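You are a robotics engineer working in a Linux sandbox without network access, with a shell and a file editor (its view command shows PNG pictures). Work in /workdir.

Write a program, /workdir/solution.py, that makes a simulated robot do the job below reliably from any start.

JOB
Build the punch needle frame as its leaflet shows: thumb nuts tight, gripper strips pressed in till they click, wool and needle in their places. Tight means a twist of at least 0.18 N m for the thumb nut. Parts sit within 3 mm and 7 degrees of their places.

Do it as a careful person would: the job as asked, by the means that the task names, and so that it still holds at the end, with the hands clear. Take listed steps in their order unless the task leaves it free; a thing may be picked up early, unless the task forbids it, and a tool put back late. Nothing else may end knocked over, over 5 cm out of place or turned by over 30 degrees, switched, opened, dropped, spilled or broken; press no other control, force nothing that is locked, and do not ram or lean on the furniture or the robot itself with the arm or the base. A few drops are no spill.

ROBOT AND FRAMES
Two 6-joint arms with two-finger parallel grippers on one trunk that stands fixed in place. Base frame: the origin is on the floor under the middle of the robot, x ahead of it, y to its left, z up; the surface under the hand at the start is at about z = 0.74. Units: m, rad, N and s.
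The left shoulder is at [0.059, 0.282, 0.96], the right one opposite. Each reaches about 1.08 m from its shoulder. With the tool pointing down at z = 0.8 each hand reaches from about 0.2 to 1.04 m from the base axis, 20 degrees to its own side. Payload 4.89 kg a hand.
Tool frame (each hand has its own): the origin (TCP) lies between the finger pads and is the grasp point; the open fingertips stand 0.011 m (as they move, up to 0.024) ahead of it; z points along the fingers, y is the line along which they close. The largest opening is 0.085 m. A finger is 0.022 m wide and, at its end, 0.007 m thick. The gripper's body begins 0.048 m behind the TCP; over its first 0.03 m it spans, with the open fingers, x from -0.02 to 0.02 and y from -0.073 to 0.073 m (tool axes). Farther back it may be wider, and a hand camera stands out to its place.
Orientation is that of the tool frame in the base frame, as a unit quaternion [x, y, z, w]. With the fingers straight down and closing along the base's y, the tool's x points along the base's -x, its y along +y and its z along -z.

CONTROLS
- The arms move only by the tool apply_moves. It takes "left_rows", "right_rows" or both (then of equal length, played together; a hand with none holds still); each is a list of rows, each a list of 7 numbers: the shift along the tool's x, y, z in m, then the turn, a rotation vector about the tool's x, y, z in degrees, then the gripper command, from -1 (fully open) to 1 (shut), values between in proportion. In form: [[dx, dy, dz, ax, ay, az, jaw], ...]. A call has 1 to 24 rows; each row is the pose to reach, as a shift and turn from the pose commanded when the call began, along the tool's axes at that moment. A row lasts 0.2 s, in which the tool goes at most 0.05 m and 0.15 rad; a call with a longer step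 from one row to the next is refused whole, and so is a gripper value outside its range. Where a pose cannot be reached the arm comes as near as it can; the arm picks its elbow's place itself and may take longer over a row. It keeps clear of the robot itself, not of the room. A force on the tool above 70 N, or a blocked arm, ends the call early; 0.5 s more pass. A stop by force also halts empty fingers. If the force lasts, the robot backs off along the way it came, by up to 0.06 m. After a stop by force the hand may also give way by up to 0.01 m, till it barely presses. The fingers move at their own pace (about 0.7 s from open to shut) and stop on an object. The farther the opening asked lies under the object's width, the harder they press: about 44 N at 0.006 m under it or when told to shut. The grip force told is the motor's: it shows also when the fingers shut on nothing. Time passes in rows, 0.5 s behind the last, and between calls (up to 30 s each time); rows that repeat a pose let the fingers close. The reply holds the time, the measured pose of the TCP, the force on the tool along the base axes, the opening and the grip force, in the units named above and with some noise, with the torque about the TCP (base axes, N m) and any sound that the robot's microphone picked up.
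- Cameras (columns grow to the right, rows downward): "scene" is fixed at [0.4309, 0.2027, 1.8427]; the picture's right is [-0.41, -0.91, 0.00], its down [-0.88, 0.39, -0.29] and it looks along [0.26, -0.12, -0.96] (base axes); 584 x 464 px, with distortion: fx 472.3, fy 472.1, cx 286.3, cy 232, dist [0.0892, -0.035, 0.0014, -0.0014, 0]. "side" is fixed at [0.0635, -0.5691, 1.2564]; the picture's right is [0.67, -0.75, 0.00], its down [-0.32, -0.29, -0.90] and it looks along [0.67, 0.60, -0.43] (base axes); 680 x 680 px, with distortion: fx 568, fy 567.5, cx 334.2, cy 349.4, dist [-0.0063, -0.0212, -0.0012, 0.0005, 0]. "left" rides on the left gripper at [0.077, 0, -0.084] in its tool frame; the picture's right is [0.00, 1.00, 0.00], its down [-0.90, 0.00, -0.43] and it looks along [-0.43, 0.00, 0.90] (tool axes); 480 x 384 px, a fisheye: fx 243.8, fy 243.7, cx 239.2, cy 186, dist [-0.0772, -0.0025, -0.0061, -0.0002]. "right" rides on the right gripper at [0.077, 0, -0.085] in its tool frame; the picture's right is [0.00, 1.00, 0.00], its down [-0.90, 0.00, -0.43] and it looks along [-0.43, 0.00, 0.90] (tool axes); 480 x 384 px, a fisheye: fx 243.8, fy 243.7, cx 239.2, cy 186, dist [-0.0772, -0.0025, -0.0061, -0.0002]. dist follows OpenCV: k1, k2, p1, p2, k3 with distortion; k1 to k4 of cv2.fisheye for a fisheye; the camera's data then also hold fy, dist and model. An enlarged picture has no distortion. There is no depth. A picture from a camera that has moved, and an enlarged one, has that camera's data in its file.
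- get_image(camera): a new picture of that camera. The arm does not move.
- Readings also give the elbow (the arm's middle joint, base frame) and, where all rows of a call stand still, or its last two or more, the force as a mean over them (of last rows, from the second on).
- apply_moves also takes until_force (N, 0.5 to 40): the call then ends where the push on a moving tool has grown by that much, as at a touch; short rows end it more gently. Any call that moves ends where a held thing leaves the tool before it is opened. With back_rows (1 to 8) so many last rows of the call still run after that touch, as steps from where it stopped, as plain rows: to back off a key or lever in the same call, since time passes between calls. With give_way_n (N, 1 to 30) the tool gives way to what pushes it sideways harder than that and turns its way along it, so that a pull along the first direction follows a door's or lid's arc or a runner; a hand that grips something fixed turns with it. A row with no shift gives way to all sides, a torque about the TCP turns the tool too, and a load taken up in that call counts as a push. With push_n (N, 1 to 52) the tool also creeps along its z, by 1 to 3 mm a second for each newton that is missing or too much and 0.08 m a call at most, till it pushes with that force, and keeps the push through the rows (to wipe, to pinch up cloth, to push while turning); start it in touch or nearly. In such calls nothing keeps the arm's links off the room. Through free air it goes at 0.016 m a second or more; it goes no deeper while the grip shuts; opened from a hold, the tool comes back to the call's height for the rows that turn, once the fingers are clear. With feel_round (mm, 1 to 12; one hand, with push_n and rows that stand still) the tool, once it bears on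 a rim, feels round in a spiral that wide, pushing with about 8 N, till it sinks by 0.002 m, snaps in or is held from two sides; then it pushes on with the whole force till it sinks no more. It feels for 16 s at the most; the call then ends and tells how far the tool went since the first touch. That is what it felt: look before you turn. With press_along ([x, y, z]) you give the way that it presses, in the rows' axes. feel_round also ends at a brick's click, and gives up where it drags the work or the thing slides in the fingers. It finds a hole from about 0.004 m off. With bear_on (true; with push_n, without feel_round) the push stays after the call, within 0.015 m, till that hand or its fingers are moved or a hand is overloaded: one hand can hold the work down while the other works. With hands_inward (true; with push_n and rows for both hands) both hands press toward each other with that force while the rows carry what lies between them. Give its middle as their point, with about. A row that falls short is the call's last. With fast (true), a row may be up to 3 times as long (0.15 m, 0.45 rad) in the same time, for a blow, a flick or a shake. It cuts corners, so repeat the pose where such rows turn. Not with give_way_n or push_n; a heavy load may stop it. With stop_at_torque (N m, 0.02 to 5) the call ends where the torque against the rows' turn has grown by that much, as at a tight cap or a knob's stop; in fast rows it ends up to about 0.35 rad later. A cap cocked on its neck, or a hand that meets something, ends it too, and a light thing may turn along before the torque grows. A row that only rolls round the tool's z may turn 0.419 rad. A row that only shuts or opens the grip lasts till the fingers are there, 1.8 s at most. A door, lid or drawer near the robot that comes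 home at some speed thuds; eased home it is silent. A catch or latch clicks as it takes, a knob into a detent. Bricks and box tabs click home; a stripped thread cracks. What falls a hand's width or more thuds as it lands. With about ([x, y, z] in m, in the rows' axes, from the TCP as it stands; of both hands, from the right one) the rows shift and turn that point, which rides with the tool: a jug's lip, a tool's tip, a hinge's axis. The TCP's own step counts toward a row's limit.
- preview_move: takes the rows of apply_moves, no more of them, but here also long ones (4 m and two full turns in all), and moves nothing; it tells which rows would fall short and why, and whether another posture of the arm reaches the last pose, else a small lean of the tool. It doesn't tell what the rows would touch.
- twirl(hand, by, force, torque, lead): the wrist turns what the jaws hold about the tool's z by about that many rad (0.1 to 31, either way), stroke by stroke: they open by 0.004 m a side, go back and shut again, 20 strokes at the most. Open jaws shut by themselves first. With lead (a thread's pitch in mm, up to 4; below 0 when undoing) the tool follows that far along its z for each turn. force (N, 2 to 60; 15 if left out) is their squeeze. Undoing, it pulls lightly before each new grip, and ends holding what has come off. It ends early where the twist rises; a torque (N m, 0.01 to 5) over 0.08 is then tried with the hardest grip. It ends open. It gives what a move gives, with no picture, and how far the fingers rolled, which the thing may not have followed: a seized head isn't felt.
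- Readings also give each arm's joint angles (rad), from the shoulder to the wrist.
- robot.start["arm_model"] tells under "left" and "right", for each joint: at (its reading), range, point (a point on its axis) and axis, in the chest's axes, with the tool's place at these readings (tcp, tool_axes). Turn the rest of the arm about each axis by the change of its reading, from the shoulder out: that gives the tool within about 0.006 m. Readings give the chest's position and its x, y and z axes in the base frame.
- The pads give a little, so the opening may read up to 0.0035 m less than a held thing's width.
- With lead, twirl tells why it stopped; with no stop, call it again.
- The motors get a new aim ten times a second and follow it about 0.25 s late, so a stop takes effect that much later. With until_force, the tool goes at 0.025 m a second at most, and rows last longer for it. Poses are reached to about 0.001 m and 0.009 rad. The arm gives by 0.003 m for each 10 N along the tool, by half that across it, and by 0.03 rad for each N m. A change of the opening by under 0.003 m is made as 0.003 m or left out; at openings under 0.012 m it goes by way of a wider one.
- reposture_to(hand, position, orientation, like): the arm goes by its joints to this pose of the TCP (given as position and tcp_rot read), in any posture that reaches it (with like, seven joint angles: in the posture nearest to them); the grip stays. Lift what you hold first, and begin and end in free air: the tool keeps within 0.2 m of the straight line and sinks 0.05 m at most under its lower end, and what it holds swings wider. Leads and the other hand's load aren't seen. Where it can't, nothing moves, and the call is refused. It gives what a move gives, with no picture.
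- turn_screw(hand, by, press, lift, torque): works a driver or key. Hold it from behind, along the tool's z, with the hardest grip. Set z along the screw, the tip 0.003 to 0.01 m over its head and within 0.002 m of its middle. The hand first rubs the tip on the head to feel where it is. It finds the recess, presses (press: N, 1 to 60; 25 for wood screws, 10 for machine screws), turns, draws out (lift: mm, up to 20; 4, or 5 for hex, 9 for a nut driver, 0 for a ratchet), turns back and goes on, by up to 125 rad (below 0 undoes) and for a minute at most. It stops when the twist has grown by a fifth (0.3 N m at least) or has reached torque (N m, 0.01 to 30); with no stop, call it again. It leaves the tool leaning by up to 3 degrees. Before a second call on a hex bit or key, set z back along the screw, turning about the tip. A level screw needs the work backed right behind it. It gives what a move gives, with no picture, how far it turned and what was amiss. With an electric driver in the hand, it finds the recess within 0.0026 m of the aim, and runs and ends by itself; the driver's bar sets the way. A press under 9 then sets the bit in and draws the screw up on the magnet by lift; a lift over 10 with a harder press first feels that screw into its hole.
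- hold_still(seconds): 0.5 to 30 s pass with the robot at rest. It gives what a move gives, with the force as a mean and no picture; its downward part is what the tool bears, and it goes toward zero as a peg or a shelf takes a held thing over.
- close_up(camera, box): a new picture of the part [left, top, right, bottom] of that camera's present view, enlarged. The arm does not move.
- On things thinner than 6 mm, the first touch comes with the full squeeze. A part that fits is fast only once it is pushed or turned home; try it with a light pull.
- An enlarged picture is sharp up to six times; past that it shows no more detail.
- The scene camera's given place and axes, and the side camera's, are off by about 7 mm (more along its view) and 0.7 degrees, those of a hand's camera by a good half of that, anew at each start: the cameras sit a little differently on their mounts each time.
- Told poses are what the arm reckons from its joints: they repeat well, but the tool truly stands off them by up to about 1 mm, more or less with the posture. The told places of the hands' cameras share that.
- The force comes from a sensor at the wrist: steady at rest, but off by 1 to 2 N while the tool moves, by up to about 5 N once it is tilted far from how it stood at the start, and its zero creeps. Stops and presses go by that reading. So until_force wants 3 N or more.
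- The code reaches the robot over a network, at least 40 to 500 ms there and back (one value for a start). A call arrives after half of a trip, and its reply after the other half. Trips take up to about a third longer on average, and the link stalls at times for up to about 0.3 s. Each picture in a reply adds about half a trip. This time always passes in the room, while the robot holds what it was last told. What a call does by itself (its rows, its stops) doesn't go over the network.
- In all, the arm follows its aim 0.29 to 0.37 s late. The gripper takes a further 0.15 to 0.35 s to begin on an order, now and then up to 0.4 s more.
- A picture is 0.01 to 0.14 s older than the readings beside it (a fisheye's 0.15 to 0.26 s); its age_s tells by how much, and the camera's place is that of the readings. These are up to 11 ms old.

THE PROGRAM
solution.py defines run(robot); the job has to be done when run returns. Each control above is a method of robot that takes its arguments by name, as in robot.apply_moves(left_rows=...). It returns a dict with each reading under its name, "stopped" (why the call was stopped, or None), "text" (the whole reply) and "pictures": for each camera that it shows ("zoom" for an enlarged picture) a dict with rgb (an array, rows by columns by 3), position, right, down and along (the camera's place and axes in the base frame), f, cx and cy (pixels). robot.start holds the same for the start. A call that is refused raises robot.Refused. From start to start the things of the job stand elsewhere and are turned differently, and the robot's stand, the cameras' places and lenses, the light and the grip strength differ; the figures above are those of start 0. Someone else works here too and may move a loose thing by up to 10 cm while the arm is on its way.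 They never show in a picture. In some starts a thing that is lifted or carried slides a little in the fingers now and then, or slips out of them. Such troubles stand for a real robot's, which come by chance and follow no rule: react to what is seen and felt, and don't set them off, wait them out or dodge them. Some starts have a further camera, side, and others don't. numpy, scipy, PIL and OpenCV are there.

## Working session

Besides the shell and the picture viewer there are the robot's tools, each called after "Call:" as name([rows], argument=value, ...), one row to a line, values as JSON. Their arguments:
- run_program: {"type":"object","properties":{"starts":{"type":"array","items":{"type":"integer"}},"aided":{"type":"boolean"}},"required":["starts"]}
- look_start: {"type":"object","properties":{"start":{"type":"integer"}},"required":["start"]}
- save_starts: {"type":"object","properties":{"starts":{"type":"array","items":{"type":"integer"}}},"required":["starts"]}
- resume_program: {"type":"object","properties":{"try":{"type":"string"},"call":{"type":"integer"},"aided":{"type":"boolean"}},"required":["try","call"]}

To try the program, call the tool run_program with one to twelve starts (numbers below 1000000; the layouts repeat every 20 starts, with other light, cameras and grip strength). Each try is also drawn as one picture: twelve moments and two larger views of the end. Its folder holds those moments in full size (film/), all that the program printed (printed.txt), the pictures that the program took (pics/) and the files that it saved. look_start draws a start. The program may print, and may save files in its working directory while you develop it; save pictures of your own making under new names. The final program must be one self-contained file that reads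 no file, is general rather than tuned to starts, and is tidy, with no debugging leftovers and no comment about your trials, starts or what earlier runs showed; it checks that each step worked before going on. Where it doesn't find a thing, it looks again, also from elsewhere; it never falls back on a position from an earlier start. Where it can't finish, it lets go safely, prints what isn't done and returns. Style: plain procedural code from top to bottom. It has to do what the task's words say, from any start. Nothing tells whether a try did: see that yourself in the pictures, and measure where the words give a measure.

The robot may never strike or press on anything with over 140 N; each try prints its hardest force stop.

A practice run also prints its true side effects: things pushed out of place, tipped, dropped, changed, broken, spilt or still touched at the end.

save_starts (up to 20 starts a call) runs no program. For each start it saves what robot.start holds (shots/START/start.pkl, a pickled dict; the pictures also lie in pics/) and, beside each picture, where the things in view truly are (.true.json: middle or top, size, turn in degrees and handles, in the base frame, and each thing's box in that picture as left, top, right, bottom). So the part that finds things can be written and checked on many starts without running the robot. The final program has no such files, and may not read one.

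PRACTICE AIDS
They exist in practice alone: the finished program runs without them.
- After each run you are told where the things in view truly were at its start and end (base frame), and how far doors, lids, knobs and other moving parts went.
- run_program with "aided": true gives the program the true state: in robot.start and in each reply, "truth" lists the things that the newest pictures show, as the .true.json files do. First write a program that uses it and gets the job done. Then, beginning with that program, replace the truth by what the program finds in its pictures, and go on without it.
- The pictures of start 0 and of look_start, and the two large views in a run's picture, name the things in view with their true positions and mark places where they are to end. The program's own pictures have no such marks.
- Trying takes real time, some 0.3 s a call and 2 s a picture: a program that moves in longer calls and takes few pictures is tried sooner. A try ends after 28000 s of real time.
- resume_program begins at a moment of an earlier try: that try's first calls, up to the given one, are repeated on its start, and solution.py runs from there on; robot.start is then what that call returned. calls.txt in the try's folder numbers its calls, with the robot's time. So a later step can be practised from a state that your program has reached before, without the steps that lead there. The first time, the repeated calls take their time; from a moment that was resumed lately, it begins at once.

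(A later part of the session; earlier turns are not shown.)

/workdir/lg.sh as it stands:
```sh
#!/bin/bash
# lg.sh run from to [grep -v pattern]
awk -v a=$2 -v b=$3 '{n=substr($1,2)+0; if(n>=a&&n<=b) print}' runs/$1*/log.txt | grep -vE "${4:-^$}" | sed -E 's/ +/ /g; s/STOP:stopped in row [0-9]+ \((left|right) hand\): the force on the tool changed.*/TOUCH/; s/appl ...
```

```bash
cd /workdir; W=190 ./lg.sh 037_start153 735 900 'check_base|relocate'
```

```text
[735] trim [0.5 0.2 0.2] [-0. -2.8 -2.1] -> [-0.2 -0.1 0. ] [-0. -2.8 -2.1]
[736] . left {'until_force': 5.0} p [872.7 246.4 888.6] F [1.2, 0.7, 0.6] M [-0.07, 0.21, 0.01] w 12.0 g 31 TOUCH
[737] fit check_grip long strip 0.68 d [-0.1 0.2 0. ] [0 0 0] at [872.7 246.6 855.9] 
[737] fit check_grip long strip 0.89 d [-1.2 0.1 0.2] [ 0 -8 0] at [872.8 245.3 855.7] 
[738] . left {'push_n': 10, 'feel_round': 3} p [872.3 247.1 887.2] F [0.2, -1.3, 4.5] M [-0.09, 0.32, 0.75] w 12.3 g 32 the left tool went since the first touch: [-0.0002, 0.0009, -0.0011]
[740] . left {'until_force': 5.0} p [872.2 247.1 887.2] F [1.5, 0.1, 1.5] M [-0.08, 0.23, 0.38] w 12.3 g 32 TOUCH
[741] fit check_grip long strip 0.64 d [ 0.2 -0.4 -0. ] [ 0 0 -2] at [871.9 246. 854.3] 
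[741] fit check_grip long strip 0.79 d [ 0. -0. 0.] [ 0 -3 -7] at [871.9 246. 854.3] 
[741] lower long strip 2.3 -> 1.9
[744] . left {} p [872. 248.2 927. ] F [1.1, 0.5, 0.7] M [-0.05, 0.22, -0.04] w 0.0 g 27 
[745] . left {} p [872.4 245.8 914.1] F [1.2, 0.4, 1.0] M [-0.05, 0.2, 0.01] w 0.0 g 28 
[746] . left {} p [871.8 246.6 915.3] F [1.1, 0.5, 0.8] M [-0.07, 0.19, 0.03] w 0.0 g 28 
[747] . left {} p [871.1 246.2 914.3] F [1.1, 0.3, 0.9] M [-0.03, 0.22, 0.02] w 0.0 g 28 
[747] trim [ 0.6 -0.4 -0.4] [ 1.5 4.2 -5.8] -> [-0.7 0. -0.2] [-4.3 -1.4 2.7]
[748] . left {'until_force': 5.0} p [871.1 246.3 896. ] F [0.8, 0.6, 2.7] M [-0.12, 0.22, 0.0] w 0.0 g 26 TOUCH
[749] . left {'push_n': 22} p [871.1 246.2 895.6] F [-2.8, 1.9, 20.9] M [-0.3, 0.28, -0.03] w 0.0 g 26 
[750] . left {} p [871.2 246.1 896. ] F [0.5, 0.8, 5.9] M [-0.14, 0.23, 0.0] w 0.0 g 26 
[751] . left {'push_n': 36} p [871.2 246.3 895.4] F [-6.6, 2.5, 36.0] M [-0.39, 0.38, -0.06] w 0.0 g 26 
[752] . left {} p [871.3 246.1 895.9] F [-0.4, 0.9, 9.1] M [-0.17, 0.24, -0.04] w 0.0 g 26 
[753] . left {'push_n': 50} p [871.3 246.3 895.3] F [-10.0, 3.4, 49.9] M [-0.48, 0.48, -0.06] w 0.0 g 26 
[754] . left {} p [871.5 246.1 895.8] F [-1.0, 0.9, 11.3] M [-0.19, 0.27, -0.05] w 0.0 g 26 
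[755] . left {} p [871.8 246.1 920.1] F [0.9, 0.4, 0.8] M [-0.05, 0.15, 0.0] w 0.0 g 28 
[756] . left {} p [871.8 246.1 920.1] F [0.8, 0.8, 1.1] M [-0.11, 0.14, 0.01] w 0.0 g 27 
[757] . left {} p [873.1 292.4 913.3] F [1.1, 0.3, 0.8] M [-0.03, 0.15, -0.01] w 0.0 g 28 
[757] trim [-0. -0.3 -0. ] [-2.8 0. 2.7] -> [-0. -0.3 -0. ] [-2.8 0. 2.7]
[758] . left {'until_force': 5.0} p [872.8 292.7 894.2] F [1.0, 0.4, 1.5] M [-0.05, 0.16, -0.01] w 0.0 g 26 TOUCH
[759] . left {'push_n': 22} p [872.6 292.7 893.5] F [-4.0, 1.5, 22.0] M [-0.28, 0.27, -0.05] w 0.0 g 25 
[760] . left {} p [872.8 292.6 894.2] F [0.2, 0.7, 5.1] M [-0.09, 0.2, -0.03] w 0.0 g 26 
[761] . left {'push_n': 36} p [872.7 292.6 893.6] F [-6.5, 2.1, 36.5] M [-0.42, 0.36, -0.07] w 0.0 g 26 
[762] . left {} p [872.8 292.4 894.1] F [-0.6, 0.6, 7.3] M [-0.15, 0.21, -0.05] w 0.0 g 26 
[763] . left {'push_n': 50} p [872.7 292.5 893.5] F [-9.7, 2.6, 50.9] M [-0.52, 0.42, -0.05] w 0.0 g 26 
[764] . left {} p [872.8 292.3 894. ] F [-1.7, 0.9, 11.0] M [-0.21, 0.21, -0.02] w 0.0 g 26 
[765] . left {} p [872.6 292.5 918.7] F [1.0, 0.9, 0.3] M [-0.11, 0.18, -0.03] w 0.0 g 28 
[766] . left {} p [872.6 292.4 918.6] F [0.9, 0.5, 0.5] M [-0.05, 0.15, -0.02] w 0.0 g 27 
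[767] . left {} p [870.1 199.2 916.1] F [1.3, 0.6, 0.6] M [-0.08, 0.23, 0.01] w 0.0 g 27 
[768] . left {} p [870.8 199.8 915.6] F [0.9, 0.6, 0.9] M [-0.1, 0.16, 0.0] w 0.0 g 28 
[768] trim [-0.4 -0.5 0.5] [ 1.4 -1.4 -8.6] -> [ 0.3 0.1 -0. ] [-1.4 1.4 -0.1]
[769] . left {'until_force': 5.0} p [870.9 200.1 898. ] F [0.8, 0.7, 2.6] M [-0.07, 0.2, -0.01] w 0.0 g 26 TOUCH
[770] . left {'push_n': 22} p [870.9 199.9 897.4] F [-2.7, 1.8, 22.2] M [-0.26, 0.25, -0.04] w 0.0 g 26 
[771] . left {} p [870.7 200. 897.9] F [1.3, -0.2, 4.1] M [-0.12, 0.09, -0.02] w 0.0 g 26 
[772] . left {'push_n': 36} p [870.5 200.4 897.3] F [-6.0, 2.2, 35.6] M [-0.31, 0.34, -0.06] w 0.0 g 25 
[773] . left {} p [870.6 200.3 897.7] F [-0.4, 0.9, 10.5] M [-0.14, 0.22, -0.02] w 0.0 g 26 
[774] . left {'push_n': 50} p [870.6 200.4 897.2] F [-10.3, 3.4, 51.1] M [-0.42, 0.43, -0.03] w 0.0 g 26 
[775] . left {} p [870.8 200.3 897.6] F [-1.4, 1.1, 12.8] M [-0.18, 0.2, -0.04] w 0.0 g 25 
[776] . left {} p [870.4 200.1 921.7] F [1.1, 0.2, 0.6] M [-0.01, 0.18, 0.0] w 0.0 g 27 
[776] ! the long strip does not click in
[776] Setback: the long strip does not click in.
[786] == 13 long strip
[790] fit examine long strip 0.98 d [ 0.7 -0.4 0.1] [ 0 0 16] at [872.6 245.6 854.4] 
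[790] fit examine long strip 0.98 d [-0. -0. 0.] [0 0 0] at [872.6 245.6 854.4] 
[791] . left {} p [ 872.2 270.7 1015.8] F [0.8, 0.3, 0.7] M [-0.03, 0.16, -0.01] w 0.0 g 28 
[792] . left {} p [873. 246. 914.5] F [0.7, 0.3, 0.9] M [-0.04, 0.13, 0.02] w 0.0 g 28 
[793] . left {} p [873.1 246.2 914.6] F [1.0, 0.4, 0.8] M [-0.06, 0.17, 0.01] w 0.0 g 27 
[794] . left {} p [872.2 245.6 914.7] F [1.2, 0.4, 0.8] M [-0.04, 0.21, 0.01] w 0.0 g 28 
[794] trim [0.5 0.2 0.1] [ 4.2 -1.4 0.3] -> [-0.3 -0.2 0.3] [ 4.2 -1.4 0.3]
[795] . left {'until_force': 5.0} p [872.1 245.6 896.2] F [0.9, 0.4, 2.0] M [-0.05, 0.16, 0.0] w 0.0 g 26 TOUCH
[796] . left {'push_n': 22} p [872.1 245.8 895.7] F [-3.0, 2.3, 22.0] M [-0.31, 0.25, -0.02] w 0.0 g 26 
[797] . left {} p [872.2 245.7 896.2] F [0.3, 0.6, 4.9] M [-0.08, 0.16, -0.01] w 0.0 g 26 
[798] . left {'push_n': 36} p [872.2 245.9 895.6] F [-6.5, 3.0, 35.7] M [-0.4, 0.35, -0.05] w 0.0 g 26 
[799] . left {} p [872.2 245.7 896.1] F [-0.4, 1.0, 9.4] M [-0.14, 0.19, -0.06] w 0.0 g 26 
[800] . left {'push_n': 50} p [872.3 245.9 895.4] F [-10.0, 3.5, 49.9] M [-0.43, 0.42, -0.07] w 0.0 g 26 
[801] . left {} p [872.5 245.7 895.9] F [-1.2, 1.1, 12.6] M [-0.14, 0.22, -0.06] w 0.0 g 25 
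[802] . left {} p [872.5 245.6 919.9] F [0.6, 0.5, 0.2] M [-0.06, 0.12, -0.01] w 0.0 g 28 
[803] . left {} p [872.5 245.6 919.8] F [0.8, 0.6, 0.3] M [-0.08, 0.14, 0.0] w 0.0 g 28 
[804] . left {} p [872.4 292.8 914.6] F [0.9, 0.1, 0.6] M [-0.01, 0.14, 0.0] w 0.0 g 28 
[805] . left {} p [872.8 292.1 914.1] F [1.0, 0.3, 0.7] M [-0.06, 0.16, 0.0] w 0.0 g 28 
[806] . left {} p [873.5 292.2 914.2] F [0.9, 0.0, 0.8] M [0.01, 0.16, -0.02] w 0.0 g 27 
[806] trim [-0.7 0.5 0.2] [-7.1 -1.4 0.3] -> [ 0.4 -0.1 -0.2] [-4.3 -1.4 0.3]
[807] . left {'until_force': 5.0} p [874.1 292.3 894.2] F [0.5, 0.4, 2.6] M [-0.05, 0.18, -0.01] w 0.0 g 26 TOUCH
[808] . left {'push_n': 22} p [873.7 292.2 893.9] F [-3.8, 1.6, 21.9] M [-0.25, 0.29, -0.04] w 0.0 g 26 
[809] . left {} p [873.8 292.1 894.4] F [0.1, 0.8, 5.5] M [-0.09, 0.16, -0.03] w 0.0 g 26 
[810] . left {'push_n': 36} p [873.8 292.3 893.7] F [-6.3, 1.9, 36.0] M [-0.33, 0.37, -0.05] w 0.0 g 26 
[811] . left {} p [873.8 292.1 894.3] F [1.5, 1.8, 8.1] M [-0.08, 0.14, -0.04] w 0.0 g 25 
[812] . left {'push_n': 50} p [873.7 292.3 893.6] F [-7.2, 3.6, 50.1] M [-0.45, 0.35, -0.05] w 0.0 g 26 
[813] . left {} p [873.8 292.1 894.1] F [0.7, 1.9, 11.3] M [-0.1, 0.15, -0.05] w 0.0 g 26 
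[814] . left {} p [873.2 291.9 918.1] F [1.3, 0.3, 0.4] M [-0.04, 0.19, -0.02] w 0.0 g 27 
[815] . left {} p [873.2 291.9 918.1] F [1.0, 0.4, 0.3] M [-0.05, 0.16, -0.01] w 0.0 g 28 
[816] . left {} p [872.1 199.4 914.6] F [1.1, 0.5, 0.5] M [-0.05, 0.19, 0.0] w 0.0 g 28 
[816] trim [0.1 0.1 0.2] [ 1.4 -1.4 0.3] -> [0.1 0.1 0.2] [ 1.4 -1.4 0.3]
[817] . left {'until_force': 5.0} p [872.3 199.5 898. ] F [1.2, 0.6, 2.4] M [-0.07, 0.17, 0.0] w 0.0 g 26 TOUCH
[818] . left {} p [871.9 199.3 927.7] F [1.0, 0.1, 0.4] M [0.0, 0.16, -0.03] w 0.0 g 27 
[818] ! the long strip does not click in
[818] Setback: the long strip does not click in.
[828] == 13 long strip
[832] fit examine long strip 0.71 d [-0. -0.5 -0.2] [-1 0 1] at [872.5 245.2 854.2] 
[832] fit examine long strip 0.97 d [-0.1 0.2 0.5] [-33 17 -2] at [872.2 245.1 854.7] 
[832] fit examine long strip 0.97 d [-0. 0. 0.] [0 0 0] at [872.2 245.1 854.7] 
[832] plan long strip left cost 0.48 lean 2 open 24 grasp [-0. 0. 32.7] 1s
[836] fit take_hold long strip 0.82 d [0.3 0.6 0.1] [ 0 0 -1] at [872.6 245.7 854.8] 
[838] trim [-0.2 -0. -0.2] [-4.1 1.6 -3.5] -> [-0.1 -0.1 -0.2] [-4.1 1.6 -3.5]
[839] . left {'until_force': 5.0} p [873.4 246.7 887.1] F [0.6, 0.5, 0.7] M [-0.05, 0.14, 0.0] w 23.9 g 0 
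[840] closed w 12.0 g 30 [0.6, 0.2, 0.9]
[841] . left {'until_force': 8} p [873.3 246.7 937.5] F [0.4, 0.3, 0.5] M [-0.03, 0.09, -0.02] w 12.0 g 30 
[842] fit check_grip long strip 0.82 d [ 0. -0.3 0. ] [ 0 0 -1] at [872.4 245.5 904.8] 
[842] fit check_grip long strip 0.82 d [ 0. -0.3 0. ] [ 0 0 -1] at [872.4 245.5 904.8] 
[844] fit check_grip long strip 0.83 d [-0. -0. -0.] [0 0 0] at [872.3 247.4 890.8] 
[844] fit check_grip long strip 0.83 d [-0. -0. -0.] [0 0 0] at [872.3 247.4 890.8] 
[846] fit check_host long rail 0.31 d [-0.1 0. -0. ] [0 0 0] at [872.4 246.5 838.9] 
[849] trim [ 0.4 -0. -0.8] [-1.5 -1.2 2.5] -> [-0.1 0.9 0.4] [-1.5 -1.2 2.5]
[850] . left {'until_force': 5.0} p [872.6 247.2 888.6] F [1.3, 0.4, 0.2] M [-0.08, 0.13, -0.03] w 12.0 g 30 TOUCH
[851] fit check_grip long strip 0.87 d [-0. 0.1 -0. ] [0 0 1] at [872.4 247.1 855.9] 
[851] lower long strip 1.7 -> 1.7
[854] . left {} p [872.7 247.1 929. ] F [1.0, 0.4, 0.2] M [-0.04, 0.16, -0.01] w 0.0 g 28 
[855] . left {} p [872.5 247. 916.5] F [0.5, 0.7, 0.9] M [-0.1, 0.09, 0.01] w 0.0 g 29 
[856] . left {} p [872.5 247. 916.5] F [0.5, 0.6, 0.9] M [-0.06, 0.1, 0.01] w 0.0 g 28 
[857] . left {} p [872.5 247. 916.5] F [0.7, 0.8, 0.8] M [-0.1, 0.11, 0.01] w 0.0 g 29 
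[857] trim [ 0.1 -0.2 0.6] [-1.4 -1.4 0.1] -> [ 0.1 -0.2 0.6] [-1.4 -1.4 0.1]
[858] . left {'until_force': 5.0} p [872.4 247.3 896.4] F [1.1, 0.3, 2.0] M [-0.05, 0.17, -0.02] w 0.0 g 26 TOUCH
[859] . left {'push_n': 22} p [872.7 247.7 895.4] F [-3.1, 1.7, 22.3] M [-0.26, 0.24, -0.05] w 0.0 g 26 
[860] . left {} p [872.6 247.6 896.1] F [0.6, 0.6, 5.1] M [-0.1, 0.15, -0.03] w 0.0 g 25 
[861] . left {'push_n': 36} p [872.3 247.9 895.3] F [-4.9, 3.4, 35.4] M [-0.34, 0.29, -0.06] w 0.0 g 26 
[862] . left {} p [872.3 247.8 895.7] F [1.8, 1.9, 10.1] M [-0.12, 0.1, -0.02] w 0.0 g 26 
[863] . left {'push_n': 50} p [872.3 247.9 895.2] F [-7.9, 4.3, 49.2] M [-0.43, 0.34, -0.02] w 0.0 g 26 
[864] . left {} p [872.4 247.8 895.7] F [1.4, 2.0, 12.0] M [-0.16, 0.16, -0.02] w 0.0 g 26 
[865] . left {} p [871.8 247.1 918.8] F [0.9, 0.4, 0.4] M [-0.05, 0.15, -0.04] w 0.0 g 29 
[866] . left {} p [871.8 247.1 918.7] F [1.0, 0.5, 0.3] M [-0.06, 0.18, -0.03] w 0.0 g 29 
[867] . left {} p [873.1 294.1 916.4] F [1.0, 0.3, 0.6] M [-0.03, 0.17, -0.02] w 0.0 g 29 
[868] . left {} p [873. 293.9 915.3] F [1.0, 0.7, 0.5] M [-0.09, 0.16, -0.01] w 0.0 g 29 
[869] . left {} p [872.4 293.4 916.1] F [1.0, 0.4, 0.7] M [-0.04, 0.17, -0.04] w 0.0 g 29 
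[869] trim [0.4 0.5 0.5] [-4.2 -1.4 0.1] -> [-0.3 -0.2 0.2] [-1.4 -1.4 0.1]
[870] . left {'until_force': 5.0} p [872.8 293.6 894.8] F [0.9, 0.6, 2.3] M [-0.1, 0.17, 0.0] w 0.0 g 26 TOUCH
[871] . left {'push_n': 22} p [872.7 293.8 893.6] F [-0.2, 2.6, 22.4] M [-0.28, 0.2, -0.02] w 0.0 g 26 
[872] . left {} p [872.6 293.3 894.1] F [0.6, 0.6, 4.6] M [-0.12, 0.17, 0.0] w 0.0 g 26 
[873] . left {'push_n': 36} p [872.2 293.5 893.5] F [-5.7, 1.9, 35.1] M [-0.39, 0.29, -0.07] w 0.0 g 26 
[874] . left {} p [872.3 293.3 894. ] F [-0.7, 0.7, 9.1] M [-0.16, 0.18, -0.02] w 0.0 g 26 
[875] . left {'push_n': 50} p [872.3 293.5 893.3] F [-8.5, 2.5, 49.4] M [-0.5, 0.37, -0.06] w 0.0 g 26 
[876] . left {} p [872.3 293.3 893.9] F [1.4, 1.9, 11.0] M [-0.17, 0.18, 0.0] w 0.0 g 26 
[877] . left {} p [872.4 293.5 918. ] F [0.7, 0.8, 0.4] M [-0.12, 0.12, -0.04] w 0.0 g 29 
[878] . left {} p [872.4 293.4 917.9] F [0.7, 0.7, 0.4] M [-0.11, 0.12, -0.02] w 0.0 g 29 
[879] . left {} p [871.8 200.4 915.8] F [0.9, 0.8, 0.3] M [-0.13, 0.17, -0.02] w 0.0 g 29 
[880] . left {} p [871.8 200.8 916. ] F [1.0, 0.7, 0.3] M [-0.1, 0.18, -0.01] w 0.0 g 29 
[880] trim [-0.3 -0.3 -0.2] [ 2.8 -0. 0.1] -> [-0.3 0.1 0. ] [-0. -0. 0.1]
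[881] . left {'until_force': 5.0} p [871.7 200.9 898. ] F [0.9, 0.9, 2.4] M [-0.13, 0.19, -0.02] w 0.0 g 26 TOUCH
[882] . left {'push_n': 22} p [871.7 200.9 897.4] F [-2.6, 2.2, 22.4] M [-0.32, 0.26, -0.04] w 0.0 g 26 
[883] . left {} p [871.8 200.8 897.8] F [0.4, 0.9, 5.5] M [-0.12, 0.17, -0.02] w 0.0 g 26 
[884] . left {'push_n': 36} p [871.8 200.9 897.2] F [-5.8, 3.3, 35.7] M [-0.45, 0.34, -0.04] w 0.0 g 26 
[885] . left {} p [871.9 200.8 897.7] F [-0.2, 1.2, 9.2] M [-0.17, 0.25, -0.05] w 0.0 g 26 
[886] . left {'push_n': 50} p [872. 200.9 897.1] F [-9.9, 3.8, 51.0] M [-0.45, 0.46, -0.06] w 0.0 g 26 
[887] . left {} p [872.1 200.7 897.6] F [-0.1, 0.7, 11.9] M [-0.24, 0.2, -0.03] w 0.0 g 26 
[888] . left {} p [872. 200.7 921.7] F [0.9, 0.7, 0.3] M [-0.1, 0.16, -0.02] w 0.0 g 28 
[888] ! the long strip does not click in
[888] Setback: the long strip does not click in.
[898] == 13 long strip
```

```bash
cd /workdir; W=150 ./lg.sh 037_start153 180 1320 | grep -E "check_base|check_host long|confirm long|==|Setback|lower long" | cut -c1-120 | head -150
```

```text
[195] fit check_base base 0.97 d [0.6 1.2 0. ] [ 0 0 -2] at [787.8 218.1 764. ] 
[206] fit check_base base 0.87 d [-0.2 -0. 0.2] [0 0 0] at [787.6 218. 764.2] 
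[209] == 3 leg
[229] fit check_base base 0.88 d [-0.1 -0.7 -0.2] [0 0 4] at [787.5 217.3 763.8] 
[240] fit check_base base 0.68 d [-0.7 -0.4 0.3] [0 0 0] at [786.8 216.9 764.3] 
[242] == 4 leg
[259] fit check_base base 0.98 d [ 0.9 0.7 -0.1] [ 0 0 -4] at [787.8 217.7 763.9] 
[270] fit check_base base 0.66 d [-0.4 -0.1 -0.5] [0 0 1] at [787.3 217.6 763.5] 
[272] == 5 long rail
[290] fit check_base base 0.83 d [-0.5 -0.9 0.2] [0 0 4] at [786.8 216.7 764.2] 
[294] lower long rail -0.1 -> -0.1
[301] fit check_base base 0.87 d [0.7 0.1 0. ] [ 0 0 -2] at [787.5 216.8 764. ] 
[301] fit confirm long rail 0.80 d [ 0.3 0.1 -0.2] [0 0 5] at [873.1 248.1 838.3] 
[301] confirm long rail True [0.3 0.2 4.6]
[303] == 6 long rail
[320] fit check_base base 0.85 d [-0.8 0.1 -0. ] [0 0 0] at [786.7 216.9 764. ] 
[324] lower long rail 0.1 -> 0.1
[331] fit check_base base 0.81 d [ 0.3 0.2 -0.1] [0 0 1] at [787. 217.1 763.9] 
[331] fit confirm long rail 0.84 d [-0.3 0.5 0.5] [ 0 0 -4] at [702. 250.3 838.9] 
[331] confirm long rail True [0.6 0.5 3.6]
[333] == 7 short rail
[351] fit check_base base 0.98 d [-0.3 0.2 -0.1] [ 0 0 -1] at [786.7 217.3 763.9] 
[368] fit check_base base 0.80 d [-0.3 -0.7 -0.5] [ 0 0 -5] at [786.5 216.6 763.5] 
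[370] == 8 short rail
[387] fit check_base base 0.93 d [0.6 0.8 0. ] [ 0 0 -2] at [787. 217.3 764. ] 
[401] fit check_base base 0.84 d [-1. -1.3 0.5] [0 0 5] at [786. 216. 764.5] 
[403] == 9 nut
[419] fit check_base base 0.89 d [ 1.3 0.4 -0. ] [ 0 0 -1] at [787.3 216.4 764. ] 
[472] fit check_base base 0.75 d [-1. 0.2 0.3] [ 0 0 -4] at [786.2 216.6 764.3] 
[474] == 10 nut
[491] fit check_base base 0.89 d [ 0.1 0. -0.5] [0 0 8] at [786.4 216.6 763.5] 
[548] fit check_base base 0.81 d [-0.2 -0. -0.1] [0 0 1] at [786.1 216.6 763.9] 
[550] == 11 nut
[567] fit check_base base 0.81 d [ 0.6 -0.5 -0.6] [ 0 -1 -2] at [786.8 216.1 763.4] 
[631] fit check_base base 0.83 d [ 0.1 -0.1 -0.2] [ 1 0 -1] at [786.8 216. 763.8] 
[633] == 12 nut
[652] fit check_base base 0.82 d [ 0.5 1.1 -0.1] [ 0 0 -4] at [787.3 217.1 763.9] 
[711] fit check_base base 0.82 d [ 0.4 -0.1 -0.2] [ 0 1 -1] at [787.7 217.1 763.8] 
[713] == 13 long strip
[732] fit check_base base 0.85 d [-0.9 -1.4 0.3] [0 0 3] at [786.7 215.6 764.3] 
[733] fit check_host long rail 0.43 d [-0.1 0. 0. ] [0 0 0] at [872.3 246.7 838.9] 
[741] lower long strip 2.3 -> 1.9
[776] Setback: the long strip does not click in.
[778] fit check_base base 0.87 d [ 0.1 0.5 -1.1] [0 0 0] at [786.8 216.1 762.9] 
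[786] == 13 long strip
[818] Setback: the long strip does not click in.
[820] fit check_base base 0.88 d [-0. 0.2 -1. ] [0 0 0] at [786.8 216.3 763. ] 
[828] == 13 long strip
[845] fit check_base base 0.84 d [ 0.1 -0.9 0.4] [ 0 0 -1] at [786.9 215.4 764.4] 
[846] fit check_host long rail 0.31 d [-0.1 0. -0. ] [0 0 0] at [872.4 246.5 838.9] 
[851] lower long strip 1.7 -> 1.7
[888] Setback: the long strip does not click in.
[890] fit check_base base 0.88 d [ 0.2 0.2 -1.1] [0 0 0] at [787. 215.7 762.9] 
[898] == 13 long strip
[917] fit check_base base 0.83 d [ 0.1 -0.2 -0.1] [0 0 2] at [787.1 215.5 763.9] 
[918] fit check_host long rail 0.93 d [-0.1 0.1 0. ] [0 0 1] at [702.1 248.9 838.5] 
[927] lower long strip 7.9 -> 1.5
[939] == 14 short strip
[951] == 14 short strip
[981] fit check_base base 0.89 d [-0.5 1.9 -0.2] [ 0 0 -11] at [786.6 217.3 763.8] 
[1004] == 15 short strip
[1022] fit check_base base 0.85 d [-0.3 0.9 -0.4] [ 0 0 -1] at [786.4 218.3 763.6] 
[1031] == 16 wool
[1048] fit check_base base 0.80 d [-0.7 -0.2 -0.4] [0 0 3] at [785.7 218. 763.6] 
[1060] fit check_base base 0.81 d [ 0.6 0.5 -0.3] [ 0 0 -2] at [786.2 218.5 763.7] 
[1062] == 17 needle
[1079] fit check_base base 0.71 d [ 1. -0.3 -0.3] [ 0 0 -2] at [787.2 218.2 763.7] 
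[1090] fit check_base base 0.76 d [-0.2 0.3 -0.3] [0 1 1] at [787. 218.5 763.7] 
[1092] == 18 long strip
[1110] fit check_base base 0.83 d [-1. -1.8 0. ] [0 0 1] at [786. 216.7 764. ] 
[1111] fit check_host long rail 0.38 d [-0.1 0. 0. ] [0 0 0] at [871.9 246.8 838.5] 
[1116] lower long strip 2.2 -> 2.2
[1152] Setback: the long strip does not click in.
[1154] fit check_base base 0.81 d [ 0.2 0.8 -0.8] [0 0 0] at [786.2 217.5 763.2] 
[1162] == 18 long strip
[1200] Setback: the long strip does not click in.
[1202] fit check_base base 0.82 d [ 0.1 0.5 -0.9] [0 0 1] at [786.3 218. 763.1] 
[1210] == 18 long strip
[1228] fit check_base base 0.81 d [ 0.2 -0.9 0.4] [ 0 0 -2] at [786.5 217.1 764.4] 
[1229] fit check_host long rail 0.31 d [-0.1 0. -0. ] [0 0 0] at [872.4 247.1 838.9] 
[1234] lower long strip 1.3 -> 1.3
[1269] Setback: the long strip does not click in.
[1271] fit check_base base 0.82 d [ 0.1 0.4 -0.7] [0 0 1] at [786.6 217.5 763.3] 
[1279] == 18 long strip
[1296] fit check_base base 0.84 d [ 0.1 -0.7 0.3] [ 0 0 -1] at [786.7 216.8 764.3] 
[1297] fit check_host long rail 0.34 d [-0.2 0. 0. ] [0 0 0] at [872.4 246.8 838.8] 
[1305] lower long strip 2.7 -> 1.2
```

View /workdir/runs/037_start179/pics/034_zoom.png

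```text
The path /workdir/runs/037_start179/pics/034_zoom.png does not exist. Please provide a valid path.
```

```bash
cd /workdir; ls -la --time-style=full-iso runs/037_start179/pics runs/037_start179 runs/037_start179/film | tail -50; cat runs/037_start179/calls.txt | tr '\n' ';'; echo; ls runs/037_start178/pics | head -24 | tr '\n' ' '; head -34 runs/037_start178/calls.txt | tr '\n' ';'
```

```text
-rw-r--r-- 1 agent agent 263838 1970-01-01 00:00:00.000000000 +0000 01_7s.png
-rw-r--r-- 1 agent agent 252332 1970-01-01 00:00:00.000000000 +0000 02_21s.png
-rw-r--r-- 1 agent agent 260475 1970-01-01 00:00:00.000000000 +0000 03_30s.png
-rw-r--r-- 1 agent agent 255980 1970-01-01 00:00:00.000000000 +0000 04_36s.png
-rw-r--r-- 1 agent agent 263571 1970-01-01 00:00:00.000000000 +0000 05_42s.png
-rw-r--r-- 1 agent agent 267230 1970-01-01 00:00:00.000000000 +0000 06_53s.png
-rw-r--r-- 1 agent agent 269050 1970-01-01 00:00:00.000000000 +0000 07_63s.png
-rw-r--r-- 1 agent agent 263818 1970-01-01 00:00:00.000000000 +0000 08_69s.png
-rw-r--r-- 1 agent agent 263689 1970-01-01 00:00:00.000000000 +0000 09_78s.png
-rw-r--r-- 1 agent agent 263635 1970-01-01 00:00:00.000000000 +0000 10_93s.png
-rw-r--r-- 1 agent agent 281226 1970-01-01 00:00:00.000000000 +0000 11_97s.png

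runs/037_start179/pics:
total 5776
drwxr-xr-x 2 agent agent   4096 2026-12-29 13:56:12.766392685 +0000 .
drwxr-xr-x 4 agent agent   4096 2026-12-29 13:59:58.877687146 +0000 ..
-rw-r--r-- 1 agent agent    272 1970-01-01 00:00:00.000000000 +0000 000_left.json
-rw-r--r-- 1 agent agent 252869 1970-01-01 00:00:00.000000000 +0000 000_left.png
-rw-r--r-- 1 agent agent    275 1970-01-01 00:00:00.000000000 +0000 000_right.json
-rw-r--r-- 1 agent agent 274960 1970-01-01 00:00:00.000000000 +0000 000_right.png
-rw-r--r-- 1 agent agent    274 1970-01-01 00:00:00.000000000 +0000 000_scene.json
-rw-r--r-- 1 agent agent 447522 1970-01-01 00:00:00.000000000 +0000 000_scene.png
-rw-r--r-- 1 agent agent    278 1970-01-01 00:00:00.000000000 +0000 000_side.json
-rw-r--r-- 1 agent agent 733168 1970-01-01 00:00:00.000000000 +0000 000_side.png
-rw-r--r-- 1 agent agent    195 1970-01-01 00:00:00.000000000 +0000 008_zoom.json
-rw-r--r-- 1 agent agent 303292 1970-01-01 00:00:00.000000000 +0000 008_zoom.png
-rw-r--r-- 1 agent agent    194 1970-01-01 00:00:00.000000000 +0000 011_zoom.json
-rw-r--r-- 1 agent agent 290326 1970-01-01 00:00:00.000000000 +0000 011_zoom.png
-rw-r--r-- 1 agent agent    196 1970-01-01 00:00:00.000000000 +0000 013_zoom.json
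-rw-r--r-- 1 agent agent 297729 1970-01-01 00:00:00.000000000 +0000 013_zoom.png
-rw-r--r-- 1 agent agent    193 1970-01-01 00:00:00.000000000 +0000 016_zoom.json
-rw-r--r-- 1 agent agent 315113 1970-01-01 00:00:00.000000000 +0000 016_zoom.png
-rw-r--r-- 1 agent agent    195 1970-01-01 00:00:00.000000000 +0000 019_zoom.json
-rw-r--r-- 1 agent agent 309651 1970-01-01 00:00:00.000000000 +0000 019_zoom.png
-rw-r--r-- 1 agent agent    197 1970-01-01 00:00:00.000000000 +0000 023_zoom.json
-rw-r--r-- 1 agent agent 321628 1970-01-01 00:00:00.000000000 +0000 023_zoom.png
-rw-r--r-- 1 agent agent    195 1970-01-01 00:00:00.000000000 +0000 027_zoom.json
-rw-r--r-- 1 agent agent 337159 1970-01-01 00:00:00.000000000 +0000 027_zoom.png
-rw-r--r-- 1 agent agent    194 1970-01-01 00:00:00.000000000 +0000 029_zoom.json
-rw-r--r-- 1 agent agent 340513 1970-01-01 00:00:00.000000000 +0000 029_zoom.png
-rw-r--r-- 1 agent agent    198 1970-01-01 00:00:00.000000000 +0000 032_zoom.json
-rw-r--r-- 1 agent agent 331485 1970-01-01 00:00:00.000000000 +0000 032_zoom.png
-rw-r--r-- 1 agent agent    195 1970-01-01 00:00:00.000000000 +0000 036_zoom.json
-rw-r--r-- 1 agent agent 306602 1970-01-01 00:00:00.000000000 +0000 036_zoom.png
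-rw-r--r-- 1 agent agent    193 1970-01-01 00:00:00.000000000 +0000 040_zoom.json
-rw-r--r-- 1 agent agent 319967 1970-01-01 00:00:00.000000000 +0000 040_zoom.png
-rw-r--r-- 1 agent agent    197 1970-01-01 00:00:00.000000000 +0000 043_zoom.json
-rw-r--r-- 1 agent agent 330555 1970-01-01 00:00:00.000000000 +0000 043_zoom.png
-rw-r--r-- 1 agent agent    197 1970-01-01 00:00:00.000000000 +0000 047_zoom.json
-rw-r--r-- 1 agent agent 293793 1970-01-01 00:00:00.000000000 +0000 047_zoom.png
1 2.4 s apply_moves;2 4.3 s apply_moves;3 7.5 s apply_moves;4 9.6 s apply_moves;5 13.4 s apply_moves;6 13.6 s close_up;7 20.9 s apply_moves;8 21.0 s close_up;9 25.3 s apply_moves;10 25.4 s close_up;11 30.0 s apply_moves;12 30.1 s close_up;13 36.3 s apply_moves;14 36.4 s close_up;15 41.6 s apply_moves;16 46.5 s apply_moves;17 46.6 s close_up;18 52.6 s apply_moves;19 52.7 s close_up;20 56.7 s apply_moves;21 56.8 s close_up;22 62.9 s apply_moves;23 63.1 s close_up;24 69.5 s apply_moves;25 73.6 s apply_moves;26 73.8 s close_up;27 78.4 s apply_moves;28 82.1 s apply_moves;29 82.2 s close_up;30 86.8 s apply_moves;31 86.9 s close_up;32 92.9 s apply_moves;33 96.5 s apply_moves;34 96.7 s close_up;
000_left.json 000_left.png 000_right.json 000_right.png 000_scene.json 000_scene.png 000_side.json 000_side.png 008_zoom.json 008_zoom.png 011_zoom.json 011_zoom.png 013_zoom.json 013_zoom.png 016_zoom.json 016_zoom.png 019_zoom.json 019_zoom.png 024_zoom.json 024_zoom.png 026_zoom.json 026_zoom.png 029_zoom.json 029_zoom.png 1 3.0 s apply_moves;2 5.3 s apply_moves;3 8.7 s apply_moves;4 10.8 s apply_moves;5 14.8 s apply_moves;6 15.1 s close_up;7 21.2 s apply_moves;8 21.6 s close_up;9 26.2 s apply_moves;10 26.5 s close_up;11 31.2 s apply_moves;12 31.5 s close_up;13 37.9 s apply_moves;14 38.2 s close_up;15 43.7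 s apply_moves;16 48.8 s apply_moves;17 49.1 s close_up;18 53.8 s apply_moves;19 54.1 s close_up;20 58.9 s apply_moves;21 59.2 s close_up;22 63.7 s apply_moves;23 64.0 s close_up;24 70.3 s apply_moves;25 74.7 s apply_moves;26 75.0 s close_up;27 79.9 s apply_moves;28 83.6 s apply_moves;29 83.9 s close_up;30 90.2 s apply_moves;31 90.5 s close_up;32 96.8 s apply_moves;33 99.5 s apply_moves;34 99.9 s close_up;
```

```bash
cd /workdir/dev; python3 show.py 037_start153 732 733 790 846 301 918 -b
```

```text
(no output)
```

View /tmp/s.png

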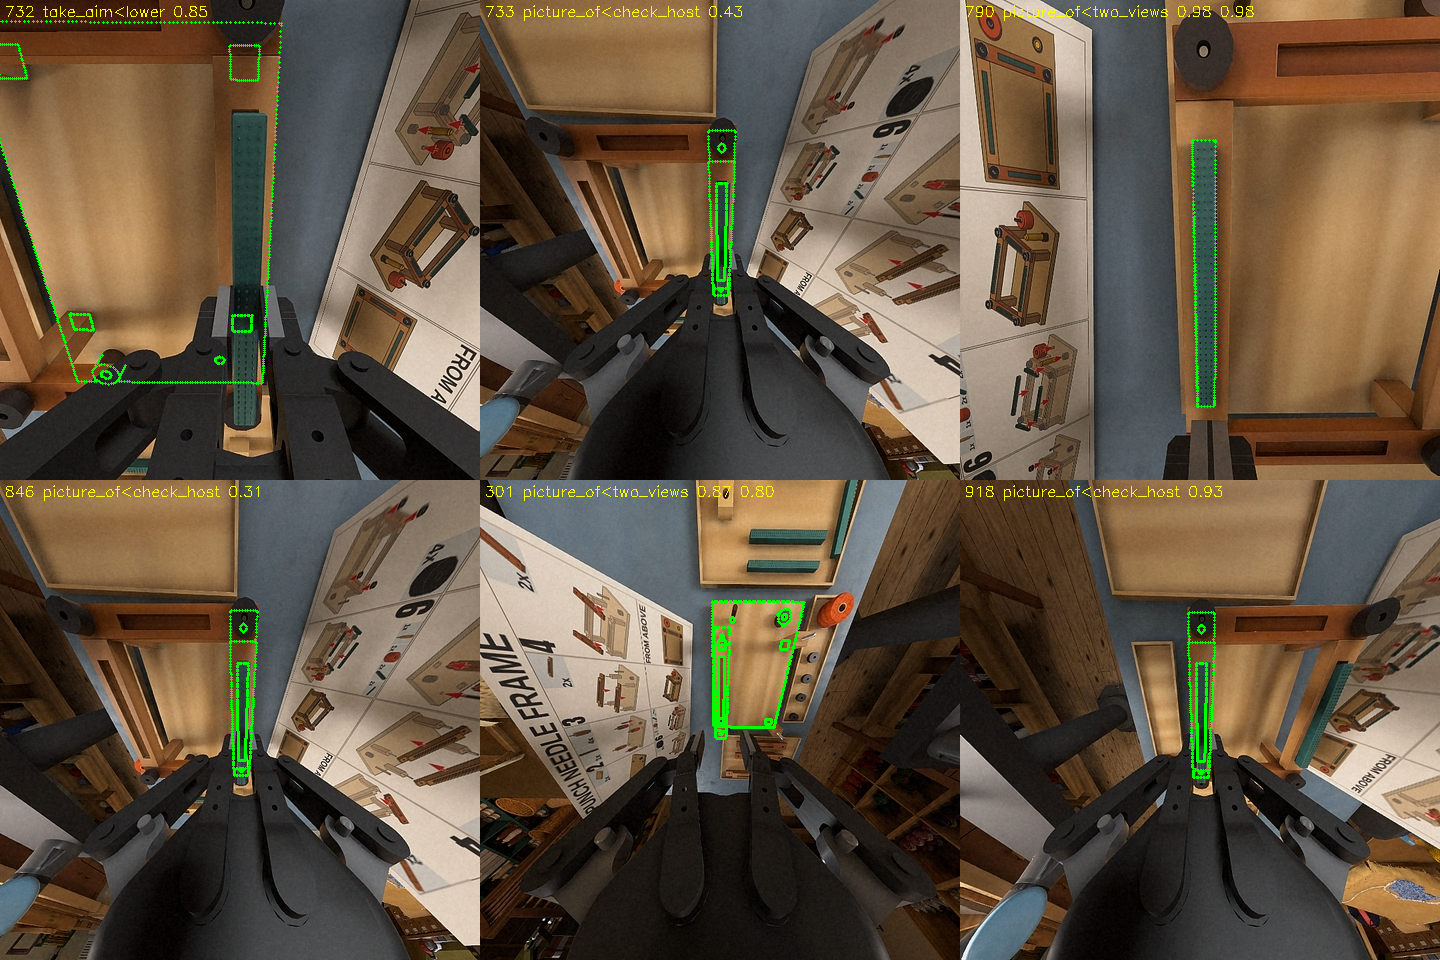

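```bash
cd /workdir; md5sum solution.py final_a.py; wc -l src/*.py; ls runs | tail -15; ls runs/037_start179; cat runs/037_start179/calls.txt | tail -8; free -m
```

```text
10c99259ca7c8d5c1e0c1ebba3239f15  solution.py
10c99259ca7c8d5c1e0c1ebba3239f15  final_a.py
   367 src/p0_shapes.py
   269 src/p1_arm.py
   669 src/p2_see.py
   298 src/p3_plan.py
   578 src/p4_job.py
  2181 total
036_start155
036_start156
036_start157
037_start153
037_start158
037_start159
037_start160
037_start161
037_start162
037_start163
037_start164
037_start173
037_start174
037_start178
037_start179
calls.txt
film
film.png
log.txt
pics
printed.txt
solution.py
27 78.4 s apply_moves
28 82.1 s apply_moves
29 82.2 s close_up
30 86.8 s apply_moves
31 86.9 s close_up
32 92.9 s apply_moves
33 96.5 s apply_moves
34 96.7 s close_up
               total        used        free      shared  buff/cache   available
Mem:            3984         357        2923          13         946        3626
Swap:              0           0           0
```

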